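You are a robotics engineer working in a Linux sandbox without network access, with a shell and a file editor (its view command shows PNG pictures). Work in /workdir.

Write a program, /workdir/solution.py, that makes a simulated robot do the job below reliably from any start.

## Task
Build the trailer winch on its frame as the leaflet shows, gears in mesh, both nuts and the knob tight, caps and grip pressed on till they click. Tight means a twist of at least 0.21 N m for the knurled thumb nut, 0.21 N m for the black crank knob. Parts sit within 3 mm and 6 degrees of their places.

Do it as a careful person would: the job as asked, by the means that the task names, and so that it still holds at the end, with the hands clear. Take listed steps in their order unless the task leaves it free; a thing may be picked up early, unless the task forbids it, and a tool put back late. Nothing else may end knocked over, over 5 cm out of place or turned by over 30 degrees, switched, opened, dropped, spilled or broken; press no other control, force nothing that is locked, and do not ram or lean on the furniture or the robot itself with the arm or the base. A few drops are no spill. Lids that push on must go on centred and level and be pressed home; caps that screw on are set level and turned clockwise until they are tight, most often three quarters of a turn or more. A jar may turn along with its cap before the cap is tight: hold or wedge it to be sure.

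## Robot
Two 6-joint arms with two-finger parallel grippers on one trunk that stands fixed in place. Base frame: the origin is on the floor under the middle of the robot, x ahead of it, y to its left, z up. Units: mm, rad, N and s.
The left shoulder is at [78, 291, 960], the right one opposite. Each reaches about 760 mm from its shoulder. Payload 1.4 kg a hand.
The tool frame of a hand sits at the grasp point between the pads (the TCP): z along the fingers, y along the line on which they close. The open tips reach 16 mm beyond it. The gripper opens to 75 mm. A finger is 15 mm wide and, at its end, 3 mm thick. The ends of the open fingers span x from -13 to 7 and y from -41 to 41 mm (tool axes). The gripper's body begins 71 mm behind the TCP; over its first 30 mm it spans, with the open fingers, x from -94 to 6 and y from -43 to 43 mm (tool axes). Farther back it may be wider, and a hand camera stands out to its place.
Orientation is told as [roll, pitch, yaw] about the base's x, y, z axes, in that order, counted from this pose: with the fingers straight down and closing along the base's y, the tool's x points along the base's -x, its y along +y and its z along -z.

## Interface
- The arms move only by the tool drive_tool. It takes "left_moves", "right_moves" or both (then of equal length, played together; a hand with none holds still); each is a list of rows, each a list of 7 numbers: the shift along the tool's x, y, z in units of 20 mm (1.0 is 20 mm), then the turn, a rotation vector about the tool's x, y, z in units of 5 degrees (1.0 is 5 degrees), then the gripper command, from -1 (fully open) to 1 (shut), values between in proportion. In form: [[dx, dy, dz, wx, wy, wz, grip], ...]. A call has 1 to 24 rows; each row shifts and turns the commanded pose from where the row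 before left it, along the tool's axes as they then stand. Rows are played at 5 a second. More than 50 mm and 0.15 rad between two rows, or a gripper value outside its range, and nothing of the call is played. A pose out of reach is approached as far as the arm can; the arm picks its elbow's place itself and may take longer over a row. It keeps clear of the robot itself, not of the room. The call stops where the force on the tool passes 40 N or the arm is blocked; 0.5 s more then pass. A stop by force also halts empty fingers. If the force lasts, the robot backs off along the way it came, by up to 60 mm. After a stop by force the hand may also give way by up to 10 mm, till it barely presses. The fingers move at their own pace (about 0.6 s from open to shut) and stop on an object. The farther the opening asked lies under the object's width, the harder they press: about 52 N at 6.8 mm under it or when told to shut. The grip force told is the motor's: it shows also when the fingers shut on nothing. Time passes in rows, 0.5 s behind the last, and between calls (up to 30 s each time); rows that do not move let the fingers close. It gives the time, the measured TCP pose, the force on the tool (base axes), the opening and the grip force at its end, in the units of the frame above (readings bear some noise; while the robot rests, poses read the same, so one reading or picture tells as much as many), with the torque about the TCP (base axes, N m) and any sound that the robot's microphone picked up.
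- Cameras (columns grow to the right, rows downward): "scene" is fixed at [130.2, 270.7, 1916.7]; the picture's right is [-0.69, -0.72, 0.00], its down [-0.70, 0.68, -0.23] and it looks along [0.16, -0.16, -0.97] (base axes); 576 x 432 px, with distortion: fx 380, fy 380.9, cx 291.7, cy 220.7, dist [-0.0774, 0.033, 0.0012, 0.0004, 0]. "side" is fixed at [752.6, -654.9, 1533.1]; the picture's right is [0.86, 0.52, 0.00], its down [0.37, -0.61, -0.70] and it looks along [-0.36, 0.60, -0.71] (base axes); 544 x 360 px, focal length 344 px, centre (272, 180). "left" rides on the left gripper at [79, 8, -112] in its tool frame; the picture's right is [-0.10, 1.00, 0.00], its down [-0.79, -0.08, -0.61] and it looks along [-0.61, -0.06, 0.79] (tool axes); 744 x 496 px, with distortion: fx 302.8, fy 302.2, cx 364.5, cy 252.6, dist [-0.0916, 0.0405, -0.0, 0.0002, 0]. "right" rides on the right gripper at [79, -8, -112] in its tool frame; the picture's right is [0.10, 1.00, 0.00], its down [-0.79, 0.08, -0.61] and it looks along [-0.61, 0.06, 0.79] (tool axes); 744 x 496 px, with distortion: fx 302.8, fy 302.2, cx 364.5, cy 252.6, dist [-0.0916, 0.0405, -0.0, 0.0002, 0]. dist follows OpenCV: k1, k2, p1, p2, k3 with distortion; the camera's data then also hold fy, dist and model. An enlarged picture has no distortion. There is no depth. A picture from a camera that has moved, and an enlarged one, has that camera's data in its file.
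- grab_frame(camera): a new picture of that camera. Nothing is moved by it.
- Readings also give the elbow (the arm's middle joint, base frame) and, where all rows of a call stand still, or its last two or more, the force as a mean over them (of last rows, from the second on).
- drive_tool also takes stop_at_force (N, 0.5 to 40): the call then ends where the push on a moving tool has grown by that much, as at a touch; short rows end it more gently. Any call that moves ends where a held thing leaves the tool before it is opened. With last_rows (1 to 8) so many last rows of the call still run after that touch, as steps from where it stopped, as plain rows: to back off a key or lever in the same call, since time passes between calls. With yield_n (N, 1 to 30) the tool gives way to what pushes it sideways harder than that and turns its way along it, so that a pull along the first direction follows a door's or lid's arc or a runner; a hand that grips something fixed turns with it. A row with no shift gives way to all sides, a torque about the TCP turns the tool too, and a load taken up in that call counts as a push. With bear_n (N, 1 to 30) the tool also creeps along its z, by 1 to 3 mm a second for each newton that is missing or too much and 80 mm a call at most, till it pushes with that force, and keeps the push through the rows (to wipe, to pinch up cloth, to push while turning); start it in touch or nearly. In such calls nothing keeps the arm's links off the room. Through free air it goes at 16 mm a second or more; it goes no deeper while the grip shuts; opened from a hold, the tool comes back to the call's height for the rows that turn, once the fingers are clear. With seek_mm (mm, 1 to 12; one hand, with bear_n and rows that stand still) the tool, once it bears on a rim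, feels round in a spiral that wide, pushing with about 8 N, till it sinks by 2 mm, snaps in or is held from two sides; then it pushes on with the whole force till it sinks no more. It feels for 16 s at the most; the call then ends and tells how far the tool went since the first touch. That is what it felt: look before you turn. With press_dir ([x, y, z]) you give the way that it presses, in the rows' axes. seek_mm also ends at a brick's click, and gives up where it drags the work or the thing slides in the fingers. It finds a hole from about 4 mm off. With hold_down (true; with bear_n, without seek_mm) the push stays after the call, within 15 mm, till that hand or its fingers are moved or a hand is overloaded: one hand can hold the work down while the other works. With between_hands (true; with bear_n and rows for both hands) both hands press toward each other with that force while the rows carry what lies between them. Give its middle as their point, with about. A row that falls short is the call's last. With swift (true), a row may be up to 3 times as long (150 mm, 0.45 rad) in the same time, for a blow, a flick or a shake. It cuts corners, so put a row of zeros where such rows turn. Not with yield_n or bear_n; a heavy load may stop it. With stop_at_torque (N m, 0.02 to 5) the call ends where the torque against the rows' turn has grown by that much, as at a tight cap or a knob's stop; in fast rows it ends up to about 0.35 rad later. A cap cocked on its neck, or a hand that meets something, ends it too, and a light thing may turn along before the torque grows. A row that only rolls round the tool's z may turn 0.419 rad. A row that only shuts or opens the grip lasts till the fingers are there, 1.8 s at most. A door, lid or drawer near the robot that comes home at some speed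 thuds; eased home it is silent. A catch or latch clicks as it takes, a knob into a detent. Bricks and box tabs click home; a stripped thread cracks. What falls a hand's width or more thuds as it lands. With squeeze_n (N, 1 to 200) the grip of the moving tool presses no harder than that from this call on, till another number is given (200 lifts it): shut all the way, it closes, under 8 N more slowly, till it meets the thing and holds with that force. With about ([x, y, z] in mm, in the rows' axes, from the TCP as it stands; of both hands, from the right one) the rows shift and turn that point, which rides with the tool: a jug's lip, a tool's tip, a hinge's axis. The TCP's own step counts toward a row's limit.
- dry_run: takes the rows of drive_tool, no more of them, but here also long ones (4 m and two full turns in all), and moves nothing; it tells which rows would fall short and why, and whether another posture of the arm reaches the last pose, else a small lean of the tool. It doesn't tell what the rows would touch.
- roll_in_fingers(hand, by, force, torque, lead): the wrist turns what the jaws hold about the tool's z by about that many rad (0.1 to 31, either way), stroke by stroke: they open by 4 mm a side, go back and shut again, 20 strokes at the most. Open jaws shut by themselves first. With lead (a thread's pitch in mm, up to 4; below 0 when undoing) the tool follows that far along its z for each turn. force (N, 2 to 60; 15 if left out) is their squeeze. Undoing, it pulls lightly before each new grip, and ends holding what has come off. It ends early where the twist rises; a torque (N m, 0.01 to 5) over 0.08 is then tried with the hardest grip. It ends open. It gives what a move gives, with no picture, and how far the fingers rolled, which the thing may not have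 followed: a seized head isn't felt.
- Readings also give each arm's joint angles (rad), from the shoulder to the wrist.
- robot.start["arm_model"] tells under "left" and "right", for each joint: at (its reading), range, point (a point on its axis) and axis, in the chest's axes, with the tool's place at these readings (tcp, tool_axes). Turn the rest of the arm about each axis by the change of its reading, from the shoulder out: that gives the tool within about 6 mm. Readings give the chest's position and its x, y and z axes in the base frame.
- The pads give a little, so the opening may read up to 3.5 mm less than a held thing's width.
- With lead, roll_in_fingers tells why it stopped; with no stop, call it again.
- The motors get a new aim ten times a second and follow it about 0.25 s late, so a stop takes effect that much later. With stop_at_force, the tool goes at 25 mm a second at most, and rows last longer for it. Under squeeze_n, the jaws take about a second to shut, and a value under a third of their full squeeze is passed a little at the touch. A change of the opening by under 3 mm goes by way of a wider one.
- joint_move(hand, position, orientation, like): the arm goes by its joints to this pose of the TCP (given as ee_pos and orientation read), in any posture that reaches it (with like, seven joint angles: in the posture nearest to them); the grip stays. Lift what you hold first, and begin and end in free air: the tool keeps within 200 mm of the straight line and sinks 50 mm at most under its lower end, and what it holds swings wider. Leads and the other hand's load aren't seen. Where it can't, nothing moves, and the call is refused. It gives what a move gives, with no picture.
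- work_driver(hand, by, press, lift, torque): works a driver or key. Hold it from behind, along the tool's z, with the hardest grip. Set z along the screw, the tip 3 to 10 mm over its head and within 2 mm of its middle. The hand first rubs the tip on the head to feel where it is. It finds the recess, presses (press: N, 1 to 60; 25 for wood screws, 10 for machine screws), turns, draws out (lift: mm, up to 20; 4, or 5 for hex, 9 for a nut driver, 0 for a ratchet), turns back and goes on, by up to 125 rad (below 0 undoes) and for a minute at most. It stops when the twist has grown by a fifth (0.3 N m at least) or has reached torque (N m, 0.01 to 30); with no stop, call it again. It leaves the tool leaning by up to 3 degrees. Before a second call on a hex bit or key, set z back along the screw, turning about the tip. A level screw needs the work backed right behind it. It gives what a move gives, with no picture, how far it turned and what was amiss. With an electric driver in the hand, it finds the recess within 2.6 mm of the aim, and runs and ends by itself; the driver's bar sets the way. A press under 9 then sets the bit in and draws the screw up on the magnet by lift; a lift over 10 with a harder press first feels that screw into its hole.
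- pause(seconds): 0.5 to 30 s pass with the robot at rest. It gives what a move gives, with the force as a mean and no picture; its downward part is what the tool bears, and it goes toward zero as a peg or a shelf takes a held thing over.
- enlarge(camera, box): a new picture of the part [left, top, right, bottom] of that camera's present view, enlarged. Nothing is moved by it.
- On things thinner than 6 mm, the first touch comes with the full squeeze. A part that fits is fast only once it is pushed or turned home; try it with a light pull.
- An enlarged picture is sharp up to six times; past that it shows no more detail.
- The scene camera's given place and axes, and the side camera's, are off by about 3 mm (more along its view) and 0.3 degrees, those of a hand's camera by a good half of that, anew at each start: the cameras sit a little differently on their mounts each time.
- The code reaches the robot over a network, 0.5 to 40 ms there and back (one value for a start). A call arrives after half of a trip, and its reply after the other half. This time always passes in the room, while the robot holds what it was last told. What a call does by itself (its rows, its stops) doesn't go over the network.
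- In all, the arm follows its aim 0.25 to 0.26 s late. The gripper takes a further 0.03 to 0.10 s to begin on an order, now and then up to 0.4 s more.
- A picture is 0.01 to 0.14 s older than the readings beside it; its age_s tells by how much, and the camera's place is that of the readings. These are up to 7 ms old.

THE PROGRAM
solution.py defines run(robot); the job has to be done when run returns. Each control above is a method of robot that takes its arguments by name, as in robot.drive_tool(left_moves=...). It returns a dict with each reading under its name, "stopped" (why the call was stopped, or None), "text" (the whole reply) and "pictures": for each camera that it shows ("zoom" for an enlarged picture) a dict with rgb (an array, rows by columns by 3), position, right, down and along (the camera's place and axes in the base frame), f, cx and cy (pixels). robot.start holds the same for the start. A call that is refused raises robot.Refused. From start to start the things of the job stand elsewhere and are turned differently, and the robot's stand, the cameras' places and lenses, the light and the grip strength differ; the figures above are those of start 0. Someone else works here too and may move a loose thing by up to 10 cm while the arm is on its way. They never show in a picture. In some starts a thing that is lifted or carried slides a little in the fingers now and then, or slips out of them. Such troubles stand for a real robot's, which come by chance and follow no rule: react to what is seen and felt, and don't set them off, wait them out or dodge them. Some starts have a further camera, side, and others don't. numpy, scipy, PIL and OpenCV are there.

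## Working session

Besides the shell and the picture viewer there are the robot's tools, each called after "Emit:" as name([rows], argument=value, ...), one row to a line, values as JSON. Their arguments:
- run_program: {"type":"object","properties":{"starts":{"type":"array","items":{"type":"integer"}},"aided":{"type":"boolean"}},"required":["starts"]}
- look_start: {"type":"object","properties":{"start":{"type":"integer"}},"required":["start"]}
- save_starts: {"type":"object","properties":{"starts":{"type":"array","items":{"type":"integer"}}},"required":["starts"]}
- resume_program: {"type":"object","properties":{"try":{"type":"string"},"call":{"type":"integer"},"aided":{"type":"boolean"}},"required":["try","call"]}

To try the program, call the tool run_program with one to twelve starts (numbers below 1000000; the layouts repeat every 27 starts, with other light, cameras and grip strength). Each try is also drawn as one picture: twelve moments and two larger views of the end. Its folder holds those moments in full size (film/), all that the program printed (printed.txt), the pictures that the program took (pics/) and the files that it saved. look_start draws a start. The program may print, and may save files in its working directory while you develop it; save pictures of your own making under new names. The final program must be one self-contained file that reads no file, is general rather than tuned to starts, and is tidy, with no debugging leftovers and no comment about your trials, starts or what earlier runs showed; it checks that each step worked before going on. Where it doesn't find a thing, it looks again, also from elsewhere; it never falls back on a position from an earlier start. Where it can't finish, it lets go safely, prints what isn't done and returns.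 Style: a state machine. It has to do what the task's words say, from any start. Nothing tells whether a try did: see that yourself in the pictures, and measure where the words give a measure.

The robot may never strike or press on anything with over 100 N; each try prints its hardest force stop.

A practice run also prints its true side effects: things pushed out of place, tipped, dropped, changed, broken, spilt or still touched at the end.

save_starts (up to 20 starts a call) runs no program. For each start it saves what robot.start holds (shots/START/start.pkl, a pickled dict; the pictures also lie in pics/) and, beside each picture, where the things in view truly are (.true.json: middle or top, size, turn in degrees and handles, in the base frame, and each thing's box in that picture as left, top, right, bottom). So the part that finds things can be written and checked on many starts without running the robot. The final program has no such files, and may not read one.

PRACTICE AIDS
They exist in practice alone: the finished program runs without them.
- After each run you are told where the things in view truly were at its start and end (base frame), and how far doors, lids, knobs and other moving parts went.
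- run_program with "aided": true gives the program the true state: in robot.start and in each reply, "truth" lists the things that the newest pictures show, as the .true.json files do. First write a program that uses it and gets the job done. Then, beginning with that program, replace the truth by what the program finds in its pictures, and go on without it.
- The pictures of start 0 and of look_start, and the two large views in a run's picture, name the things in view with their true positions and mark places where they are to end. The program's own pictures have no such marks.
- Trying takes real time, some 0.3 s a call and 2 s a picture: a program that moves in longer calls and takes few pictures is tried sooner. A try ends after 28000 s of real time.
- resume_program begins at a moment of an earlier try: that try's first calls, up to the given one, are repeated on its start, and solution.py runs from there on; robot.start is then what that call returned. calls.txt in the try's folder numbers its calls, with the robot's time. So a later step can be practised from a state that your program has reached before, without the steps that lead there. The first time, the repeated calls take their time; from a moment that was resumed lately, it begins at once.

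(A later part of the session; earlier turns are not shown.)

```bash
cd /workdir && cat src/d_vision.py src/e_survey.py src/f_tracker.py
```

```text
from c_parts import *


# ------------------------------------------------------------------ vision

# Ranges of log(red / green), log(green / blue) and log(brightness), less the bench's.
GLARE = ((0.02, 0.22), (-0.13, 0.45), (0.55, 3))
COLOURS = {
    "bench": [((-0.04, 0.035), (-0.055, 0.035), (-3, 0.3))],
    "white": [((0.03, 0.14), (-0.18, 0.03), (0.1, 3))],
    "black": [((0.08, 0.22), (-0.38, -0.08), (-3, 0.1))],
    "red": [((0.45, 1.3), (-0.2, 0.05), (-3, 3))],
    "blue": [((-0.5, 0.0), (-0.9, -0.3), (-3, 3))],
    "yellow": [((0.1, 0.33), (0.45, 1.1), (-3, 3))],
    "wood": [((0.2, 0.33), (0.12, 0.26), (-3, 3))],
    "brass": [((0.05, 0.31), (0.24, 0.55), (-3, 3)), GLARE],
    "bronze": [((0.25, 0.55), (0.08, 0.45), (-3, 3)), GLARE],
}


class View:
    """A picture with its lens, and the pose that its camera is believed to have."""

    def __init__(self, picture):
        self.rgb = np.asarray(picture["rgb"], np.float32)
        self.size = np.array(self.rgb.shape[1::-1])
        self.focal = np.array([picture["f"], picture.get("fy", picture["f"])])
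        self.centre = np.array([picture["cx"], picture["cy"]]) - 0.5
        self.dist = np.array(picture.get("dist", np.zeros(5)), float)
        u, _, v = np.linalg.svd(np.array([picture[k] for k in ("right", "down", "along")]).T)
        self.camera = pose(picture["position"], u @ v)
        self._grain = {}

    def pixels(self, points):
        return self.lens(apply(inv(self.camera), points))

    def lens(self, local):
        xy = local[..., :2] / np.maximum(local[..., 2:], 1.0)
        if self.dist.any():
            k1, k2, p1, p2, k3 = self.dist
            x, y = xy[..., 0], xy[..., 1]
            r2 = np.minimum(x * x + y * y, 9)
            gain = 1 + r2 * (k1 + r2 * (k2 + r2 * k3))
            xy = np.stack([x * gain + 2 * p1 * x * y + p2 * (r2 + 2 * x * x),
                           y * gain + p1 * (r2 + 2 * y * y) + 2 * p2 * x * y], -1)
        return xy * self.focal + self.centre

    def ground(self, pixels, z):
        """Where the rays through these pixels of an undistorted picture reach that height."""
        xy = (np.asarray(pixels, float) - self.centre) / self.focal
        rays = np.concatenate([xy, np.ones_like(xy[..., :1])], -1) @ self.camera[:3, :3].T
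        return self.camera[:3, 3] + rays * (z - self.camera[2, 3]) / rays[..., 2:]

    def inside(self, pixels, margin=4):
        return np.all((pixels >= margin) & (pixels <= self.size - 1 - margin), -1)

    def sample(self, pixels, image=None):
        grid = np.asarray(pixels, np.float32).reshape(len(pixels), -1, 2)
        out = cv2.remap(self.rgb if image is None else image, grid, None,
                        cv2.INTER_LINEAR, borderMode=cv2.BORDER_REPLICATE)
        return out.reshape(*pixels.shape[:-1], -1)

    def tones(self):
        red, green, blue = np.log(cv2.blur(self.rgb, (3, 3)) + 8).transpose(2, 0, 1)
        tones = np.dstack([red - green, green - blue, (red + green + blue) / 3])
        few = tones[::4, ::4].reshape(-1, 3)
        bench = (few[:, 0] < 0.02) & (few[:, 1] > 0.02) & (few[:, 1] - few[:, 0] > 0.1)
        return tones - np.median(few[bench] if bench.any() else few, 0)

    @staticmethod
    def likeness(tones, colour):
        """How much these tones are of that colour, from 0 to 1."""
        boxes = np.array(COLOURS[colour], np.float32).transpose(0, 2, 1)
        beyond = [np.maximum(low - tones, tones - high).max(-1) for low, high in boxes]
        return np.clip(1 - np.min(beyond, 0) / 0.03, 0, 1)

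    def colour_match(self, thing):
        return np.mean([
            self.likeness(self.sample(self.pixels(apply(thing.pose, points)), self.tones),
                          colour).mean() for colour, points in thing.shape.patches] or [1])

    def edge_field(self):
        """Sharp edges at each pixel, as cos and sin of the doubled angle; shadows are soft."""
        soft = cv2.GaussianBlur(self.rgb, (0, 0), 0.9)
        gx = cv2.Sobel(soft, -1, 1, 0, scale=0.125)
        gy = cv2.Sobel(soft, -1, 0, 1, scale=0.125)
        field = np.dstack([np.sum(gx * gx - gy * gy, 2), np.sum(2 * gx * gy, 2)])
        sharp = sum(np.sum(g * (g - 1.15 * cv2.GaussianBlur(g, (0, 0), 2.5)), 2) for g in (gx, gy))
        sharp = np.maximum(sharp, 0)
        peak = cv2.dilate(sharp, np.ones((3, 3), np.uint8))
        return unit(field) * (sharp / (peak + 12.0))[..., None]

    def grain(self, blur):
        if blur not in self._grain:
            self._grain[blur] = cv2.GaussianBlur(self.edge_field, (0, 0), blur) * (0.6 + 0.7 * blur)
        return self._grain[blur]

    def edges_of(self, things, others=(), gap=3.0):
        """The things' edges that show in this picture: points, directions and owners."""
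        eye = self.camera[:3, 3]
        found = [(np.zeros((0, 3)), np.zeros((0, 3)), np.zeros(0, int))]
        for index, thing in enumerate(things):
            points, ways = thing.shape.edges_from(apply(inv(thing.pose), eye))
            points, ways = apply(thing.pose, points), ways @ thing.pose[:3, :3].T
            at = self.pixels(points)
            keep = self.inside(at) & ((points - eye) @ self.camera[:3, 2] > 25)
            run = norm(self.pixels(points + ways * thing.shape.spacing) - at) * keep
            keep &= np.diff(np.floor(np.cumsum(run) / gap), prepend=0) > 0
            found.append((points[keep], ways[keep], np.full(keep.sum(), index)))
        points, ways, owner = (np.concatenate(part) for part in zip(*found))
        for index, thing in enumerate([*things, *(t for t in others if t not in things)]):
            back = inv(thing.pose)
            keep = ~thing.shape.hides(apply(back, points), apply(back, eye), -0.3)
            points, ways, owner = points[keep], ways[keep], owner[keep]
        return points, ways, owner

    def normals(self, points, ways):
        at = self.pixels(points)
        along = unit(self.pixels(points + ways * 0.2) - at)
        return at, along[..., ::-1] * (1, -1)

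    def support(self, points, ways, blur=0.8):
        """How well the picture bears out each edge point, from -1 to 1."""
        at, n = self.normals(points, ways)
        field = self.sample(at, self.grain(blur))
        agree = field[..., 0] * (n[..., 0] ** 2 - n[..., 1] ** 2) + field[..., 1] * 2 * n.prod(-1)
        return np.minimum(agree, 1) * self.inside(at, 1)

    def backing(self, thing, others=(), blur=0.8):
        points, ways, _ = self.edges_of([thing], others)
        return self.support(points, ways, blur).mean() if len(points) > 8 else 0.0

    def crossings(self, at, normal, reach):
        """Offset of the likeliest edge across each point, and how sure that is."""
        steps = np.arange(-reach - 2, reach + 2.1, 0.5)
        line = at[:, None] + normal[:, None] * steps[:, None]
        along = normal[:, None, ::-1] * (1, -1)
        profile = sum(self.sample(line + along * k) for k in (-1.2, 0, 1.2)) / 3
        slope = norm(profile[:, 3:] - profile[:, :-3])
        left, middle, right = slope[:, :-2], slope[:, 1:-1], slope[:, 2:]
        bend = np.minimum(left - 2 * middle + right, -1e-3)
        offset = steps[2:-3] + 0.25 + np.clip(0.25 * (left - right) / bend, -0.25, 0.25)
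        merit = np.where((middle >= left) & (middle > right), middle, 0)
        choice = np.argmax(merit ** 0.7 * np.exp(-1.2 * (offset / reach) ** 2), 1)
        rows = np.arange(len(at))
        strength = merit[rows, choice]
        return offset[rows, choice], strength ** 2 / (strength ** 2 + 14.0 ** 2)


@dataclass
class Fit:
    step: np.ndarray      # moves the edges, in the pivot's axes, onto the picture's
    spread: np.ndarray    # the covariance that is left
    support: float


def edge_slopes(view, points, ways, pivot):
    """How many pixels each edge point moves across its edge with a motion about the pivot."""
    at, normal = view.normals(points, ways)
    probes = np.diag([0.01] * 3 + [1e-4] * 3)
    return np.stack([np.sum((view.pixels(apply(pivot @ nudge(d) @ inv(pivot), points)) - at)
                            * normal, 1) / d.max() for d in probes], 1)


def search(view, points, ways, pivot, doubt):
    """The motion about the pivot, within the doubt, that lays the edges best on the picture."""
    thin = np.s_[::len(points) // 200 + 1]
    points, ways = points[thin], ways[thin]
    root = np.linalg.cholesky(doubt)
    _, sizes, modes = np.linalg.svd(edge_slopes(view, points, ways, pivot) @ root, False)
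    sizes = np.maximum(sizes / np.sqrt(len(points)), 1e-6)
    stride = 1.2
    while np.prod(2 * np.rint(3 * sizes / stride) + 1) > 5000:
        stride *= 1.2
    counts = np.rint(3 * sizes / stride)
    tries = np.array(list(itertools.product(*(np.arange(-n, n + 1) for n in counts))))
    tries = tries * stride / sizes
    local, local_ways = apply(inv(pivot), points), ways @ pivot[:3, :3]
    while True:
        steps = tries @ modes @ root.T
        axes = (pivot[:3, :3] @ Rotation.from_rotvec(steps[:, 3:]).as_matrix()).transpose(0, 2, 1)
        support = view.support(local @ axes + apply(pivot, steps[:, None, :3]),
                               local_ways @ axes, max(round(0.7 * stride), 0.8)).mean(1)
        order = np.argsort(0.003 * np.sum(tries ** 2, 1) - support)[:40]
        if stride < 1.3:
            return steps[order[0]]
        stride /= 2
        splits = [(-1, 1) if size > stride / 4 else (0,) for size in sizes]
        offsets = np.array(list(itertools.product(*splits))) * stride / sizes / 2
        tries = (tries[order, None] + offsets).reshape(-1, 6)


def align(view, points, ways, pivot, doubt, step, reaches=(4, 3, 2, 2)):
    """Refines a motion about the pivot that moves the edges, as one body, onto the picture's."""
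    prior = np.linalg.inv(doubt)

    def moved():
        motion = pivot @ nudge(step) @ inv(pivot)
        return apply(motion, points), ways @ motion[:3, :3].T

    for reach in reaches:
        at, normal = view.normals(*moved())
        offset, sure = view.crossings(at, normal, reach)
        sure = sure * view.inside(at, 2)
        slopes = edge_slopes(view, *moved(), pivot @ pose(step[:3]))
        change = np.zeros(6)
        for scale in (0.6, 0.35, 0.25, 0.25):
            rest = (offset - slopes @ change) / (scale * reach)
            weighted = slopes.T * sure / (1 + rest ** 2 / 2) ** 2
            information = weighted @ slopes + prior
            change = np.linalg.solve(information, weighted @ offset - prior @ step)
        step = step + change
    return Fit(step, np.linalg.inv(information), float(view.support(*moved()).mean()))
from d_vision import *

# ------------------------------------------------------------------ survey

AREA = np.array([[200.0, -560.0], [1000.0, 800.0]])
MAP_SCALE = 1.4    # pixels to a mm
# A round mark on each kind of thing: its middle, the radii of its edges, a colour and its radius.
MARKS = {
    "frame": ((*BEARING, 0), [7.25], "white", 45),
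    "plate": ((*BEARING, 4), [9.85], "white", 17),
    "drum": ((0, 0, 51), [10.7, 27], "blue", 19),
    "cheek": ((0, 0, 2), [40], "brass", 30),
    "block": ((0, 0, 20), [], "wood", 21),
    "washer": ((0, 0, 2.5), [7.15, 16], "white", 11.5),
    "knob": ((0, 0, 16), [4.5, 8.45], "black", 11.5),
    "pawl": ((0, 0, 10), [4.55, 9], "red", 6.8),
    "bush": ((0, 0, 12.6), [7, 13.5], "bronze", 10.2),
    "nut": ((0, 0, 14), [4.95, 14.2], "brass", 9),
    "tube": ((0, 0, 70), [4.6, 9.5], "white", 7),
    "crank": ((0, 0, 10), [5.5], "white", 9),
    "ring": ((0, 0, 10), [8.5], "black", 12),
    "blue cap": ((0, 0, 13), [11], "blue", 6),
    "yellow cap": ((0, 0, 11), [8], "yellow", 4),
    "grip": ((0, 0, 60), [12.4], "black", 8),
}


def overhead_map(whole, tiles):
    """The enlarged tiles joined into one picture, as a camera looking straight down sees it."""
    eye = whole.camera[:3, 3]
    width, height = np.ptp(AREA, axis=0)[::-1] * MAP_SCALE
    row, column = np.mgrid[:int(height), :int(width)].astype(np.float32) + 0.5
    ground = np.dstack([AREA[1, 0] - row / MAP_SCALE, AREA[1, 1] - column / MAP_SCALE,
                        np.full(row.shape, BENCH_Z)])
    coarse = whole.sample(whole.pixels(ground))
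    rgb = coarse.copy()
    for tile in tiles:
        at = tile.pixels(ground)
        inside = tile.inside(at, 1)
        if inside.any():
            rgb[inside] = tile.sample(at)[inside]
            rgb[inside] *= np.median((coarse[inside] + 1) / (rgb[inside] + 1), 0)
    cy, cx = (AREA[1] - eye[:2]) * MAP_SCALE
    return View(dict(rgb=rgb, f=(eye[2] - BENCH_Z) * MAP_SCALE, cx=cx, cy=cy, position=eye,
                     right=(0, -1, 0), down=(-1, 0, 0), along=(0, 0, -1)))


def mark_strength(view, kind):
    """How much each pixel of the map looks like the middle of that kind's mark."""
    (_, _, z), radii, colour, colour_radius = MARKS[kind]
    scale = view.focal[0] / (view.camera[2, 3] - BENCH_Z - z)
    half = int(max(*radii, colour_radius, 0) * scale) + 3
    y, x = np.mgrid[-half:half + 1, -half:half + 1]

    def ring(radius):
        weight = np.exp(-(np.hypot(x, y) - radius * scale) ** 2)
        return weight / weight.sum()

    strength = 0.1
    if radii:
        rings, angle = np.mean([ring(r) for r in radii], 0), 2 * np.arctan2(y, x)
        strength += sum(cv2.filter2D(view.grain(0.8)[..., i], -1, rings * wave(angle))
                        for i, wave in enumerate((np.cos, np.sin)))
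    tint = cv2.filter2D(view.likeness(view.tones, colour), -1, ring(colour_radius))
    return strength * (0.2 + tint ** 2)


def best_yaw(view, thing, centre, others=(), yaws=None):
    """The thing's pose after that turn about an upright through `centre` which fits best."""
    if yaws is None:
        period = PERIODS.get(thing.kind, 0.01)
        yaws = np.arange(0, period, 1.5 / np.ptp(thing.shape.bounds[:, 0]))
    poses = [turned(thing.pose, centre, rot(thing.pose[:3, 2] * yaw)) for yaw in yaws]
    return max(poses, key=lambda p: view.backing(Thing(thing.kind, p), others, 1.3))


def find(view, kind, free, foot=BENCH_Z, count=1):
    """The things of that kind on the free part of the map, best first."""
    mark = np.array(MARKS[kind][0], float)
    strength = mark_strength(view, kind) * free
    found, best = [], strength.max()
    while len(found) < count + 3 and strength.max() > 0.5 * best:
        row, column = np.unravel_index(np.argmax(strength), strength.shape)
        share = strength[row, column] / best
        cv2.circle(strength, (column, row), int(12 * MAP_SCALE), 0, -1)
        centre = view.ground((column, row), foot + mark[2])
        thing = Thing(kind, best_yaw(view, Thing(kind, pose(centre - mark)), centre))
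        fit = align(view, *view.edges_of([thing], gap=1.5)[:2], thing.pose,
                    spread(2, 2, 0.01, 1e-4, 1e-4, 0.1), np.zeros(6))
        thing.correct(fit.step)
        found.append((share * fit.support * (0.3 + 0.7 * view.colour_match(thing)), thing))
    found.sort(key=lambda f: -f[0])
    note("find", kind, np.round([f[0] for f in found], 2))
    return [thing for merit, thing in found[:count] if merit > 0.2]


def cover(view, free, thing):
    """Takes what the thing hides off the free part of the map."""
    for x, y, radius, foot, top in thing.shape.rods:
        rim = circle(radius + 1, (x, y))
        corners = [(*p, z) for p in rim[::4] for z in (foot, top)]
        cv2.fillConvexPoly(free, hull_of(view, thing, corners), 0)
    for box in thing.shape.boxes:
        corners = list(itertools.product(*box.reshape(2, 3).T))
        cv2.fillConvexPoly(free, hull_of(view, thing, corners), 0)


def hull_of(view, thing, corners):
    return cv2.convexHull(np.rint(view.pixels(apply(thing.pose, corners))).astype(np.int32))


def outlines(mask, width):
    """The outlines of the mask's patches that are wider than that, the largest first."""
    kernel = cv2.getStructuringElement(cv2.MORPH_ELLIPSE, (int(width * MAP_SCALE) | 1,) * 2)
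    mask = cv2.morphologyEx(mask.astype(np.uint8), cv2.MORPH_OPEN, kernel)
    found, _ = cv2.findContours(mask, cv2.RETR_EXTERNAL, cv2.CHAIN_APPROX_NONE)
    return sorted(found, key=cv2.contourArea, reverse=True)


def find_bench(view):
    """The bench's top on the map, less the leaflet; its corners; and the leaflet."""
    green = view.likeness(view.tones, "bench") > 0.5
    rim = cv2.convexHull(outlines(green, 8)[0])
    free = cv2.fillConvexPoly(np.zeros(green.shape, np.uint8), rim, 1)
    sheet = max(outlines(free & ~green, 30)[:2], key=lambda o: -o[:, 0, 1].mean())
    cv2.fillPoly(free, [sheet], 0)
    points = view.ground(sheet[:, 0], BENCH_Z)
    chords = [(a, b) for a, b in zip(points[::10], np.roll(points, -300, 0)[::10])
              if unit(b - a)[1] < -0.8]
    on_line = max((np.abs((points - a) @ unit(np.cross(UP, b - a))) < 2 for a, b in chords),
                  key=np.sum)
    foot = points[on_line]
    left, right = foot[np.argmax(foot[:, 1])], foot[np.argmin(foot[:, 1])]
    leaflet = Thing("leaflet", upright(*(left + right) / 2, bearing(right - left)))
    corners = view.ground(cv2.boxPoints(cv2.minAreaRect(rim)), BENCH_Z)[:, :2]
    return free, corners, leaflet
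from e_survey import *


# ----------------------------------------------------------------- tracker

class Tracker:
    """One Kalman filter over the arms' errors, the cameras' mounts and the things' poses.

    Each of these has a pose, a carrier that it rides on, slopes() and correct(step).
    """

    def __init__(self):
        self.slots = {}
        self.doubt = np.zeros((0, 0))

    def enter(self, node, doubt):
        """Starts on something new, or afresh on something known."""
        if node not in self.slots:
            self.slots[node] = np.arange(len(doubt)) + len(self.doubt)
            self.doubt = block_diag(self.doubt, doubt)
        self.fade(self.slots[node], 0.0, doubt)

    def fade(self, slot, kept, doubt):
        self.doubt[slot] *= kept
        self.doubt[:, slot] *= kept
        self.doubt[np.ix_(slot, slot)] += doubt

    def loosen(self, node, doubt):
        self.fade(self.slots[node], 1.0, doubt)

    def slopes(self, node, seen_from, pivot):
        """How the node moves against the other one with each unknown, in the pivot's axes."""
        out = np.zeros((6, len(self.doubt)))
        for link, sign in ((node, 1), (seen_from, -1)):
            while link is not None:
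                out[:, self.slots[link]] += sign * link.slopes()
                link = link.carrier
        return adjoint(inv(pivot)) @ out

    def expect(self, slopes):
        return slopes @ self.doubt @ slopes.T

    def accept(self, slopes, step, before, after):
        """Takes in that a quantity is off by that step, its doubt falling from before to after."""
        gain = np.linalg.solve(before, slopes @ self.doubt).T
        self.doubt = self.doubt - gain @ (before - after) @ gain.T
        self.doubt = (self.doubt + self.doubt.T) / 2
        change = gain @ step
        for node, slot in self.slots.items():
            node.correct(change[slot])

    def measure(self, slopes, surprise, noise):
        before = self.expect(slopes) + noise / 2
        gain = before @ np.linalg.inv(before + noise / 2)
        self.accept(slopes, gain @ surprise, before, before - gain @ before)

    def hand_over(self, thing, carrier, place=None):
        """From now on the thing rides on that carrier, where it is or at a new place."""
        place = thing.pose if place is None else place
        change = np.eye(len(self.doubt))
        change[self.slots[thing]] = self.slopes(thing, carrier, place)
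        self.doubt = change @ self.doubt @ change.T
        thing.local = place if carrier is None else inv(carrier.pose) @ place
        thing.carrier = carrier
```

```bash
cd /workdir && cat src/h_scene.py src/j_plans.py
```

```text
from g_arm import *

# ------------------------------------------------------------------- scene

FOOT_HEIGHTS = {"frame": FRAME_HEIGHT, "plate": 14.0, "washer": 19.0, "shaft": 4.0}
PAIRS = ("washer", "nut", "tube")
ENOUGH = 0.2    # the support from which a thing counts as seen


def standing_doubt(kind, shift):
    """The doubt about a thing that stands upright within about that shift of its place."""
    turn = shift / np.ptp(SHAPES[kind].bounds[:, 0]) if kind in PERIODS else 1e-3
    return spread(shift, shift, 0.15, 0.001, 0.001, turn)


def corners_of(thing):
    return apply(thing.pose, list(itertools.product(*thing.shape.bounds.T)))


def sight_floor(view, points):
    """A pivot on the line of sight to these points, and the errors that one picture leaves there."""
    centre = points.mean(0)
    sight = centre - view.camera[:3, 3]
    across = unit(np.cross(view.camera[:3, 1], sight))
    pivot = pose(centre, np.c_[across, np.cross(unit(sight), across), unit(sight)])
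    size = np.sqrt(np.mean(norm(points - centre) ** 2))
    error = np.hypot(0.12, 0.25 * norm(sight) / view.focal[0])
    return pivot, spread(1, 1, 0.7 * norm(sight) / size, 1.5 / size, 1.5 / size, 1 / size) * error ** 2


class Scene:
    """What is known of the bench and the arms, and the looking that keeps it true."""

    def __init__(self, robot):
        self.robot = robot
        self.tracker = Tracker()
        self.arms = [Arm(robot, hand, self.tracker) for hand in SIDES]
        self.things = []
        self.leaflet = self.corners = None

    def all(self, *kinds):
        return [thing for thing in self.things if thing.kind in kinds]

    def one(self, kind):
        return self.all(kind)[0]

    def other(self, arm):
        return self.arms[arm is self.arms[0]]

    def add(self, thing, doubt):
        self.things.append(thing)
        self.tracker.enter(thing, doubt)

    def screens(self):
        """All that may hide something from a camera."""
        return self.things + [piece for arm in self.arms for piece in arm.gripper()]

    # -- the camera overhead

    def overhead(self):
        whole = View(self.robot.grab_frame(camera="scene")["pictures"]["scene"])
        ground = np.mgrid[200:841:20, -560:801:20, 740:801:60].reshape(3, -1).T
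        at = whole.pixels(ground)
        at, size = at[whole.inside(at, 0)], whole.size // 4
        low, tiles = np.floor(at.min(0)), []
        for cell in np.unique((at - low) // (size - 4), axis=0):
            corner = np.clip(low + cell * (size - 4) - 2, 0, whole.size - size)
            tiles.append(self.enlarge("scene", np.r_[corner, corner + size]))
        return overhead_map(whole, tiles)

    def enlarge(self, camera, box):
        reply = self.robot.enlarge(camera=camera, box=[int(edge) for edge in box])
        return View(reply["pictures"]["zoom"])

    def survey(self):
        """Finds what has not been found yet; tells which kinds are still missing."""
        view = self.overhead()
        free, self.corners, self.leaflet = find_bench(view)
        missing = []
        for thing in self.things:
            cover(view, free, thing)
        for kind in MARKS:
            wanted = 1 + (kind in PAIRS) - len(self.all(kind))
            foot = BENCH_Z + FOOT_HEIGHTS.get(kind, 0)
            found = find(view, kind, free, foot, wanted) if wanted else []
            for thing in found:
                self.add(thing, standing_doubt(kind, 1.3))
                cover(view, free, thing)
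            missing += [kind] * (wanted - len(found))
        if not missing:
            self.add_holders()
        return missing

    def add_holders(self):
        """Adds what follows from the things found: the holders, and the shaft in its block."""
        a, b = (washer.at for washer in self.all("washer"))
        stand = upright(*(a + b)[:2] / 2, BENCH_Z, bearing(a - b))
        self.add(Thing("stand", stand), standing_doubt("stand", 1.5))
        rack = raised(self.one("plate").pose, -FOOT_HEIGHTS["plate"])
        self.add(Thing("rack", rack), standing_doubt("rack", 2.0))
        shaft = Thing("shaft", pose(UP * FOOT_HEIGHTS["shaft"]), self.one("block"))
        self.add(shaft, spread(0.4, 0.4, 0.3, 0.01, 0.01, 0.01))

    # -- the cameras on the hands

    def picture(self, arm, points=None):
        """A hand's picture, enlarged round these points; and its camera's pose on the eye."""
        view, lens = None, arm.lens
        if points is not None:
            at = lens.lens(apply(inv(arm.eye.pose @ arm.mount), points)).clip(0, lens.size)
            half = lens.size * np.clip(((np.ptp(at, axis=0) + 16) / lens.size).max(), 1 / 6, 1) / 2
            middle = np.clip((at.min(0) + at.max(0)) / 2, half, lens.size - half)
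            if half[0] < 0.35 * lens.size[0]:
                view = self.enlarge(arm.hand, np.r_[middle - half, middle + half])
        view = view or View(self.robot.grab_frame(camera=arm.hand)["pictures"][arm.hand])
        view.eye, view.mount = arm.eye, inv(arm.reading) @ view.camera
        view.screens = [t for t in self.screens() if t.kind != "palm" or norm(t.at - arm.at) > 1]
        return self.aimed(view)

    @staticmethod
    def aimed(view):
        view.camera = view.eye.pose @ view.mount
        return view

    def match(self, view, things, extra=None):
        """Fits the things, as one body, to the picture. Gives the support and what to accept."""
        points, ways, _ = self.aimed(view).edges_of(things, view.screens)
        if len(points) < 12:
            return 0.0, None
        pivot, floor = sight_floor(view, points)
        slopes = np.mean([self.tracker.slopes(thing, view.eye, pivot) for thing in things], 0)
        doubt = self.tracker.expect(slopes) + floor * len(things)
        if extra is not None:
            carry = adjoint(inv(pivot) @ things[0].pose)
            doubt = doubt + carry @ extra @ carry.T
        fit = align(view, points, ways, pivot, doubt, search(view, points, ways, pivot, doubt))
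        oddness = fit.step @ np.linalg.solve(doubt, fit.step)
        note("   fit", [t.kind for t in things][:2], len(points), "sup %.2f odd %.1f" % (fit.support, oddness),
             fit.step * (1, 1, 1, 57.3, 57.3, 57.3), "wide" if extra is not None else "")
        return fit.support - 0.002 * oddness, (slopes, fit.step, doubt, fit.spread)

    def sight(self, view, thing, extra=None):
        """Updates on the thing if it shows; `extra` is how far it may have moved unnoticed."""
        support, finding = self.match(view, [thing])
        if extra is not None:
            wider, other = self.match(view, [thing], extra)
            if wider > max(ENOUGH, 1.12 * support + 0.02):
                self.tracker.loosen(thing, extra)
                self.tracker.accept(*other)
                self.tracker.loosen(thing, extra / 16)
                support, finding = self.match(view, [thing])
        if support > ENOUGH:
            self.tracker.accept(*finding)
        return support

    def find_turn(self, view, thing):
        """Turns the thing's model about its axis until it fits the picture best."""
        period, start = PERIODS[thing.kind], thing.pose
        count = int(period / (12 * DEG)) + 1
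        self.tracker.loosen(thing, spread(0, 0, 0, 0, 0, period / count / 3))
        tries = []
        for yaw in np.arange(count) * period / count:
            self.tracker.hand_over(thing, thing.carrier, start @ pose(axes=rz(wrap(yaw, period))))
            tries.append((self.match(view, [thing])[0], thing.pose))
        self.tracker.hand_over(thing, thing.carrier, max(tries, key=lambda t: t[0])[1])

    def look_at(self, arm, thing, extra=None, any_turn=False):
        view = self.picture(arm, corners_of(thing))
        if any_turn:
            self.find_turn(view, thing)
        support = self.sight(view, thing, extra)
        show(self.aimed(view), [thing])  # DEV
        return support > ENOUGH

    def look_around(self, arm, together=False):
        """Takes the arm's bearings from all that stands in its wide view."""
        view = self.picture(arm)
        standing = [t for t in self.things if t.carrier is None and t.kind not in ("rack", "shaft")]
        if together:
            support, finding = self.match(view, standing)
            if support > 0.5 * ENOUGH:
                self.tracker.accept(*finding)
        owner = self.aimed(view).edges_of(standing, view.screens)[2]
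        counts = np.bincount(owner, minlength=len(standing))
        supports = {standing[i]: self.sight(view, standing[i]) for i in np.argsort(-counts) if counts[i] > 30}
        show(self.aimed(view), standing)  # DEV
        return supports

    def look_at_fingers(self, arm):
        """Learns how the camera sits on its hand."""
        fingers = arm.gripper()[:2]
        edges = [(apply(f.pose, f.shape.rims[:, 0]), f.shape.rims[:, 1] @ f.pose[:3, :3].T) for f in fingers]
        points, ways = (np.vstack(part) for part in zip(*edges))
        view = self.picture(arm, points)
        pivot, floor = sight_floor(view, points)
        slopes = self.tracker.slopes(arm, arm.eye, pivot)
        doubt = self.tracker.expect(slopes) + floor
        fit = align(view, points, ways, pivot, doubt, search(view, points, ways, pivot, doubt))
        note("fingers", arm.hand, fit.support, fit.step)
        if fit.support > ENOUGH:
            self.tracker.accept(slopes, fit.step, doubt, fit.spread)
from i_routes import *


# ------------------------------------------------------------------- plans

@dataclass(frozen=True)
class Hold:
    """A way to take a part: where the fingertips go, its width there, and the hand's headings."""
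    tips: tuple
    width: float
    headings: range = range(0, 360, 15)
    tilts: range = range(-20, 56, 5)


HOLDS = {
    "washer": [Hold((0, 0, -4.5), 32)],
    "drum": [Hold((0, 0, 24), 54)],
    "cheek": [Hold((0, 0, 3.8), 25.7)],
    "shaft": [Hold((0, 0, 80), 14, range(0, 360, 12))],
    "ring": [Hold((0, 0, 2), 35, range(15, 360, 30))],
    "pawl": [Hold((0, 0, 2), 18, range(0, 360, 180)), Hold((-13, 0, 2), 44, range(90, 360, 180))],
    "yellow cap": [Hold((0, 0, 2.5), 16)],
    "tube": [Hold((0, 0, 48), 19)],
    "plate": [Hold((0, 0, -5), 48, range(0, 360, 180))],
    "bush": [Hold((0, 0, 4.5), 27)],
    "nut": [Hold((0, 0, 3), 28.4)],
    "blue cap": [Hold((0, 0, 3), 22)],
    "crank": [Hold((58, 0, 2), 23, range(0, 360, 180))],
    "knob": [Hold((0, 0, 3), 32, range(0, 360, 36))],
    "grip": [Hold((0, 0, 38), 25)],
}
ELBOW_ROOM = 18.0    # how much wider than a part the fingers open to take it


@dataclass(eq=False)
class Grasp:
    arm: Arm
    tool: np.ndarray    # the tool's pose on the part
    width: float
    tilt: float


@dataclass
class Move:
    """Take a part with this grasp and bring it to that pose."""
    grasp: Grasp
    target: np.ndarray
    cost: float
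    final: bool


def tool_at(tips, heading, tilt):
    """The tool's pose with its lowest corner at that height and its pads on that upright."""
    axes = tool_axes(heading, tilt)
    offset = axes @ (np.clip(1 + 5 * tilt, -4, 6), 0, 16)
    offset[2] = min(axes[2] @ (x, 0, 16) for x in (-5, 7))
    return pose(tips - offset, axes)


def grasps_of(scene, kind):
    return [Grasp(arm, tool_at(hold.tips, heading * DEG, tilt * DEG), hold.width, tilt * DEG)
            for arm in scene.arms for hold in HOLDS[kind] for heading in hold.headings
            for tilt in hold.tilts if tilt % 10 == 0 or tilt > 30]


def strain(arm, *tools):
    """A cost that grows as the joints come near their limits at any of these poses."""
    cost = 0.0
    for tool in tools:
        q = arm.solve(tool)
        if q is None:
            return np.inf
        near = max(0.0, 1 - leeway(q) / 0.15) ** 2 + max(0.0, 1 - (q[2] - JOINT_LOW[2]) / 0.4) ** 2
        cost = max(cost, 3 * near + 0.15 * (q[4] ** 2 + 0.3 * q[5] ** 2))
    return cost


def room_for(tool, width, things):
    """How clear the gripper is of the bench and the things, but for what is under its very tips."""
    points = apply(tool, gripper_skin(width))
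    tips = points[:len(FINGER_SKIN), 2].min()
    points[:-len(PALM_SKIN), 2] = np.maximum(points[:-len(PALM_SKIN), 2], tips + 4)
    return min(clearance(points, things, 15.0), points[-len(PALM_SKIN):, 2].min() - BENCH_Z + 4)


def crowding(room):
    return 8 / room - 8 / 15 if room > 1.5 else np.inf


def neighbours(scene, point, *left_out):
    return [t for t in [*scene.things, scene.leaflet] if t not in left_out
            and t.shape.distance(apply(inv(t.pose), [point]))[0] < 220]


def drop_height(tool, width, things, depth):
    """How far above its seat a part must be let go to keep the gripper clear; and the room there."""
    heights = np.linspace(depth, 0, int(depth / 9) + 3)
    lowest, least = np.inf, 15.0
    for height in heights:
        room = min(room_for(raised(tool, height), width + spare, things) for spare in (0, 7))
        if room < 3:
            break
        lowest, least = height, min(least, room)
    return lowest, least


def cost_table(poses, grasps, cost):
    """The cost of each grasp at each pose; tool poses that come up again are reckoned once."""
    known, table = {}, np.zeros((len(poses), len(grasps)))
    tools = np.array(poses)[:, None] @ np.array([grasp.tool for grasp in grasps])
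    keys = tools.round(2) + 0.0
    for i, j in np.ndindex(table.shape):
        key = grasps[j].arm, keys[i, j].tobytes()
        if key not in known:
            known[key] = cost(grasps[j], tools[i, j])
        table[i, j] = known[key]
    return table


def free_spots(scene, thing, toward):
    """Poses on the open bench at which to set the thing down on its way to that point."""
    others = [t for t in [*scene.things, scene.leaflet] if t is not thing]
    grid = np.mgrid[260:640:20, -460:560:20, BENCH_Z + 5:BENCH_Z + 6].reshape(3, -1).T
    rim = scene.corners.astype(np.float32)
    room = np.min([t.shape.distance(apply(inv(t.pose), grid)) for t in others]
                  + [[cv2.pointPolygonTest(rim, point[:2], True) for point in grid]], 0)
    feet = [min((arm.foot[:2, 3] for arm in scene.arms), key=lambda foot: norm(foot - end[:2]))
            for end in (thing.at, toward)]
    both = [arm.foot[:2, 3] for arm in scene.arms]
    tips, poses = np.multiply(HOLDS[thing.kind][0].tips, (1, 1, 0)), []
    merits = [np.minimum(room, 65) - 0.15 * np.maximum(cdist(grid[:, :2], pair).max(1), 400)
              for pair in (feet, both)]
    for merit in merits * 4:
        spot = grid[np.argmax(np.where(room > 30, merit, -np.inf))]
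        room[norm(grid - spot) < 65] = 0
        for yaw in np.arange(0, 360, 15) * DEG:
            place = upright(*spot[:2], BENCH_Z, yaw) @ pose(-tips)
            points = apply(place, part_skin(thing.kind))
            if clearance(points, others, 16) > 15 and all(
                    cv2.pointPolygonTest(rim, point[:2], True) > 15 for point in points[::5]):
                poses.append(place)
    return poses


def plan_move(scene, thing, seats, depth, drop_cost, tilt_cost, seat_costs=0.0):
    """The best way to bring the thing to one of its seats, or on its way there."""
    grasps = grasps_of(scene, thing.kind)
    tilts = np.array([grasp.tilt for grasp in grasps]) ** 2
    around = functools.cache(lambda x, y: neighbours(scene, (x, y, BENCH_Z + 30), thing))

    def standing(grasp, tool):
        cost = strain(grasp.arm, tool)
        if cost == np.inf:
            return cost
        things = around(*tool[:2, 3] // 40 * 40 + 20)
        width = min(grasp.width + ELBOW_ROOM, FULL_OPENING)
        return cost + crowding(min(room_for(raised(tool, h), width, things) for h in (0, 30)))

    def seated(grasp, tool):
        cost = strain(grasp.arm, raised(tool, depth + 8), tool)
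        if cost == np.inf:
            return cost
        drop, room = drop_height(tool, grasp.width, around(*seats[0][:2, 3]), depth)
        return cost + drop * drop_cost + 0.5 * crowding(room) if drop < depth else np.inf

    take = cost_table([thing.pose], grasps, standing)[0]
    put = cost_table(seats, grasps, seated) + tilt_cost * tilts + np.reshape(seat_costs, (-1, 1))
    seat, best = np.unravel_index(np.argmin(take + put), put.shape)
    move = Move(grasps[best], seats[seat], (take + put).min(), True)
    note("plan", thing.kind, "take %.1f put %.1f direct %.1f" % (take.min(), put.min(), move.cost))
    detour = 2.5
    if move.cost > take.min() + put.min() + detour + 0.5 and thing.kind not in FOOT_HEIGHTS:
        spots = free_spots(scene, thing, seats[0][:3, 3])
        there = cost_table(spots, grasps, standing)
        total = take + 0.5 * tilts + there + (there + put.min(0)).min(1)[:, None] + detour
        spot, best = np.unravel_index(np.argmin(total), total.shape)
        if total.min() < move.cost:
            move = Move(grasps[best], spots[spot], total.min(), False)
    note("  ->", move.grasp.arm.hand, "tilt %.0f cost %.1f" % (move.grasp.tilt / DEG, move.cost), move.final,
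         "heading %.0f %.0f" % tuple(bearing(-(p @ move.grasp.tool)[:, 0]) / DEG for p in (thing.pose, move.target)),
         thing.at, move.target[:3, 3])
    return move


def vantage(scene, arm, points, screens, keep_off, other_eye=None):
    """Joint angles from which the arm sees these points well, across the other eye's line."""
    centre = points.mean(0)
    things = [*scene.things, scene.leaflet]
    screens = [t for t in screens if norm(t.at - centre) < 260]
    cloud = gripper_skin(FULL_OPENING)[::4]

    def promise(q):
        sight = centre - (arm.frames(q)[-1] @ arm.mount)[:3, 3]
        across = 1 if other_eye is None else norm(np.cross(unit(sight), unit(centre - other_eye)))
        return across / (norm(sight) + 150)

    def share(q):
        frames = arm.frames(q)
        camera, gripper = frames[-1] @ arm.mount, apply(frames[-1], cloud)
        if (gap_between(balls(frames), keep_off) < 25 or gripper[:, 2].min() < BENCH_Z + 35
                or clearance(gripper, things) < 25
                or not arm.lens.inside(arm.lens.lens(apply(inv(camera), centre)), 40)):
            return 0.0
        hidden = [t.shape.hides(apply(inv(t.pose), points), apply(inv(t.pose), camera[:3, 3]), 0)
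                  for t in screens + arm.gripper(frames[-1], FULL_OPENING)[:2]]
        return (1 - np.any(hidden, 0).mean()) ** 2

    options, straight = [], bearing(centre - arm.foot[:3, 3])
    for turn, dip, distance, off_axis in itertools.product(
            np.arange(-75, 76, 15) * DEG, np.array([15, 27, 42]) * DEG,
            (190, 240, 300, 370, 450, 550), np.array([15, 45]) * DEG):
        axes = tool_axes(straight + turn, np.pi / 2 - dip - off_axis)
        eye = centre - distance * (rz(straight + turn) @ ry(dip))[:, 0]
        options.append(arm.solve(pose(eye - axes @ arm.mount[:3, 3], axes)))
    best, merit = None, 1.25 * promise(arm.q) * share(arm.q)
    for q in sorted((q for q in options if q is not None and leeway(q) > 0.12), key=promise, reverse=True):
        if promise(q) <= merit:
            break
        if (value := promise(q) * share(q)) > merit:
            best, merit = q, value
    note("  vantage", arm.hand, "moves" if best is not None else "stays", "%.2f" % (merit * 400))
    return best
```

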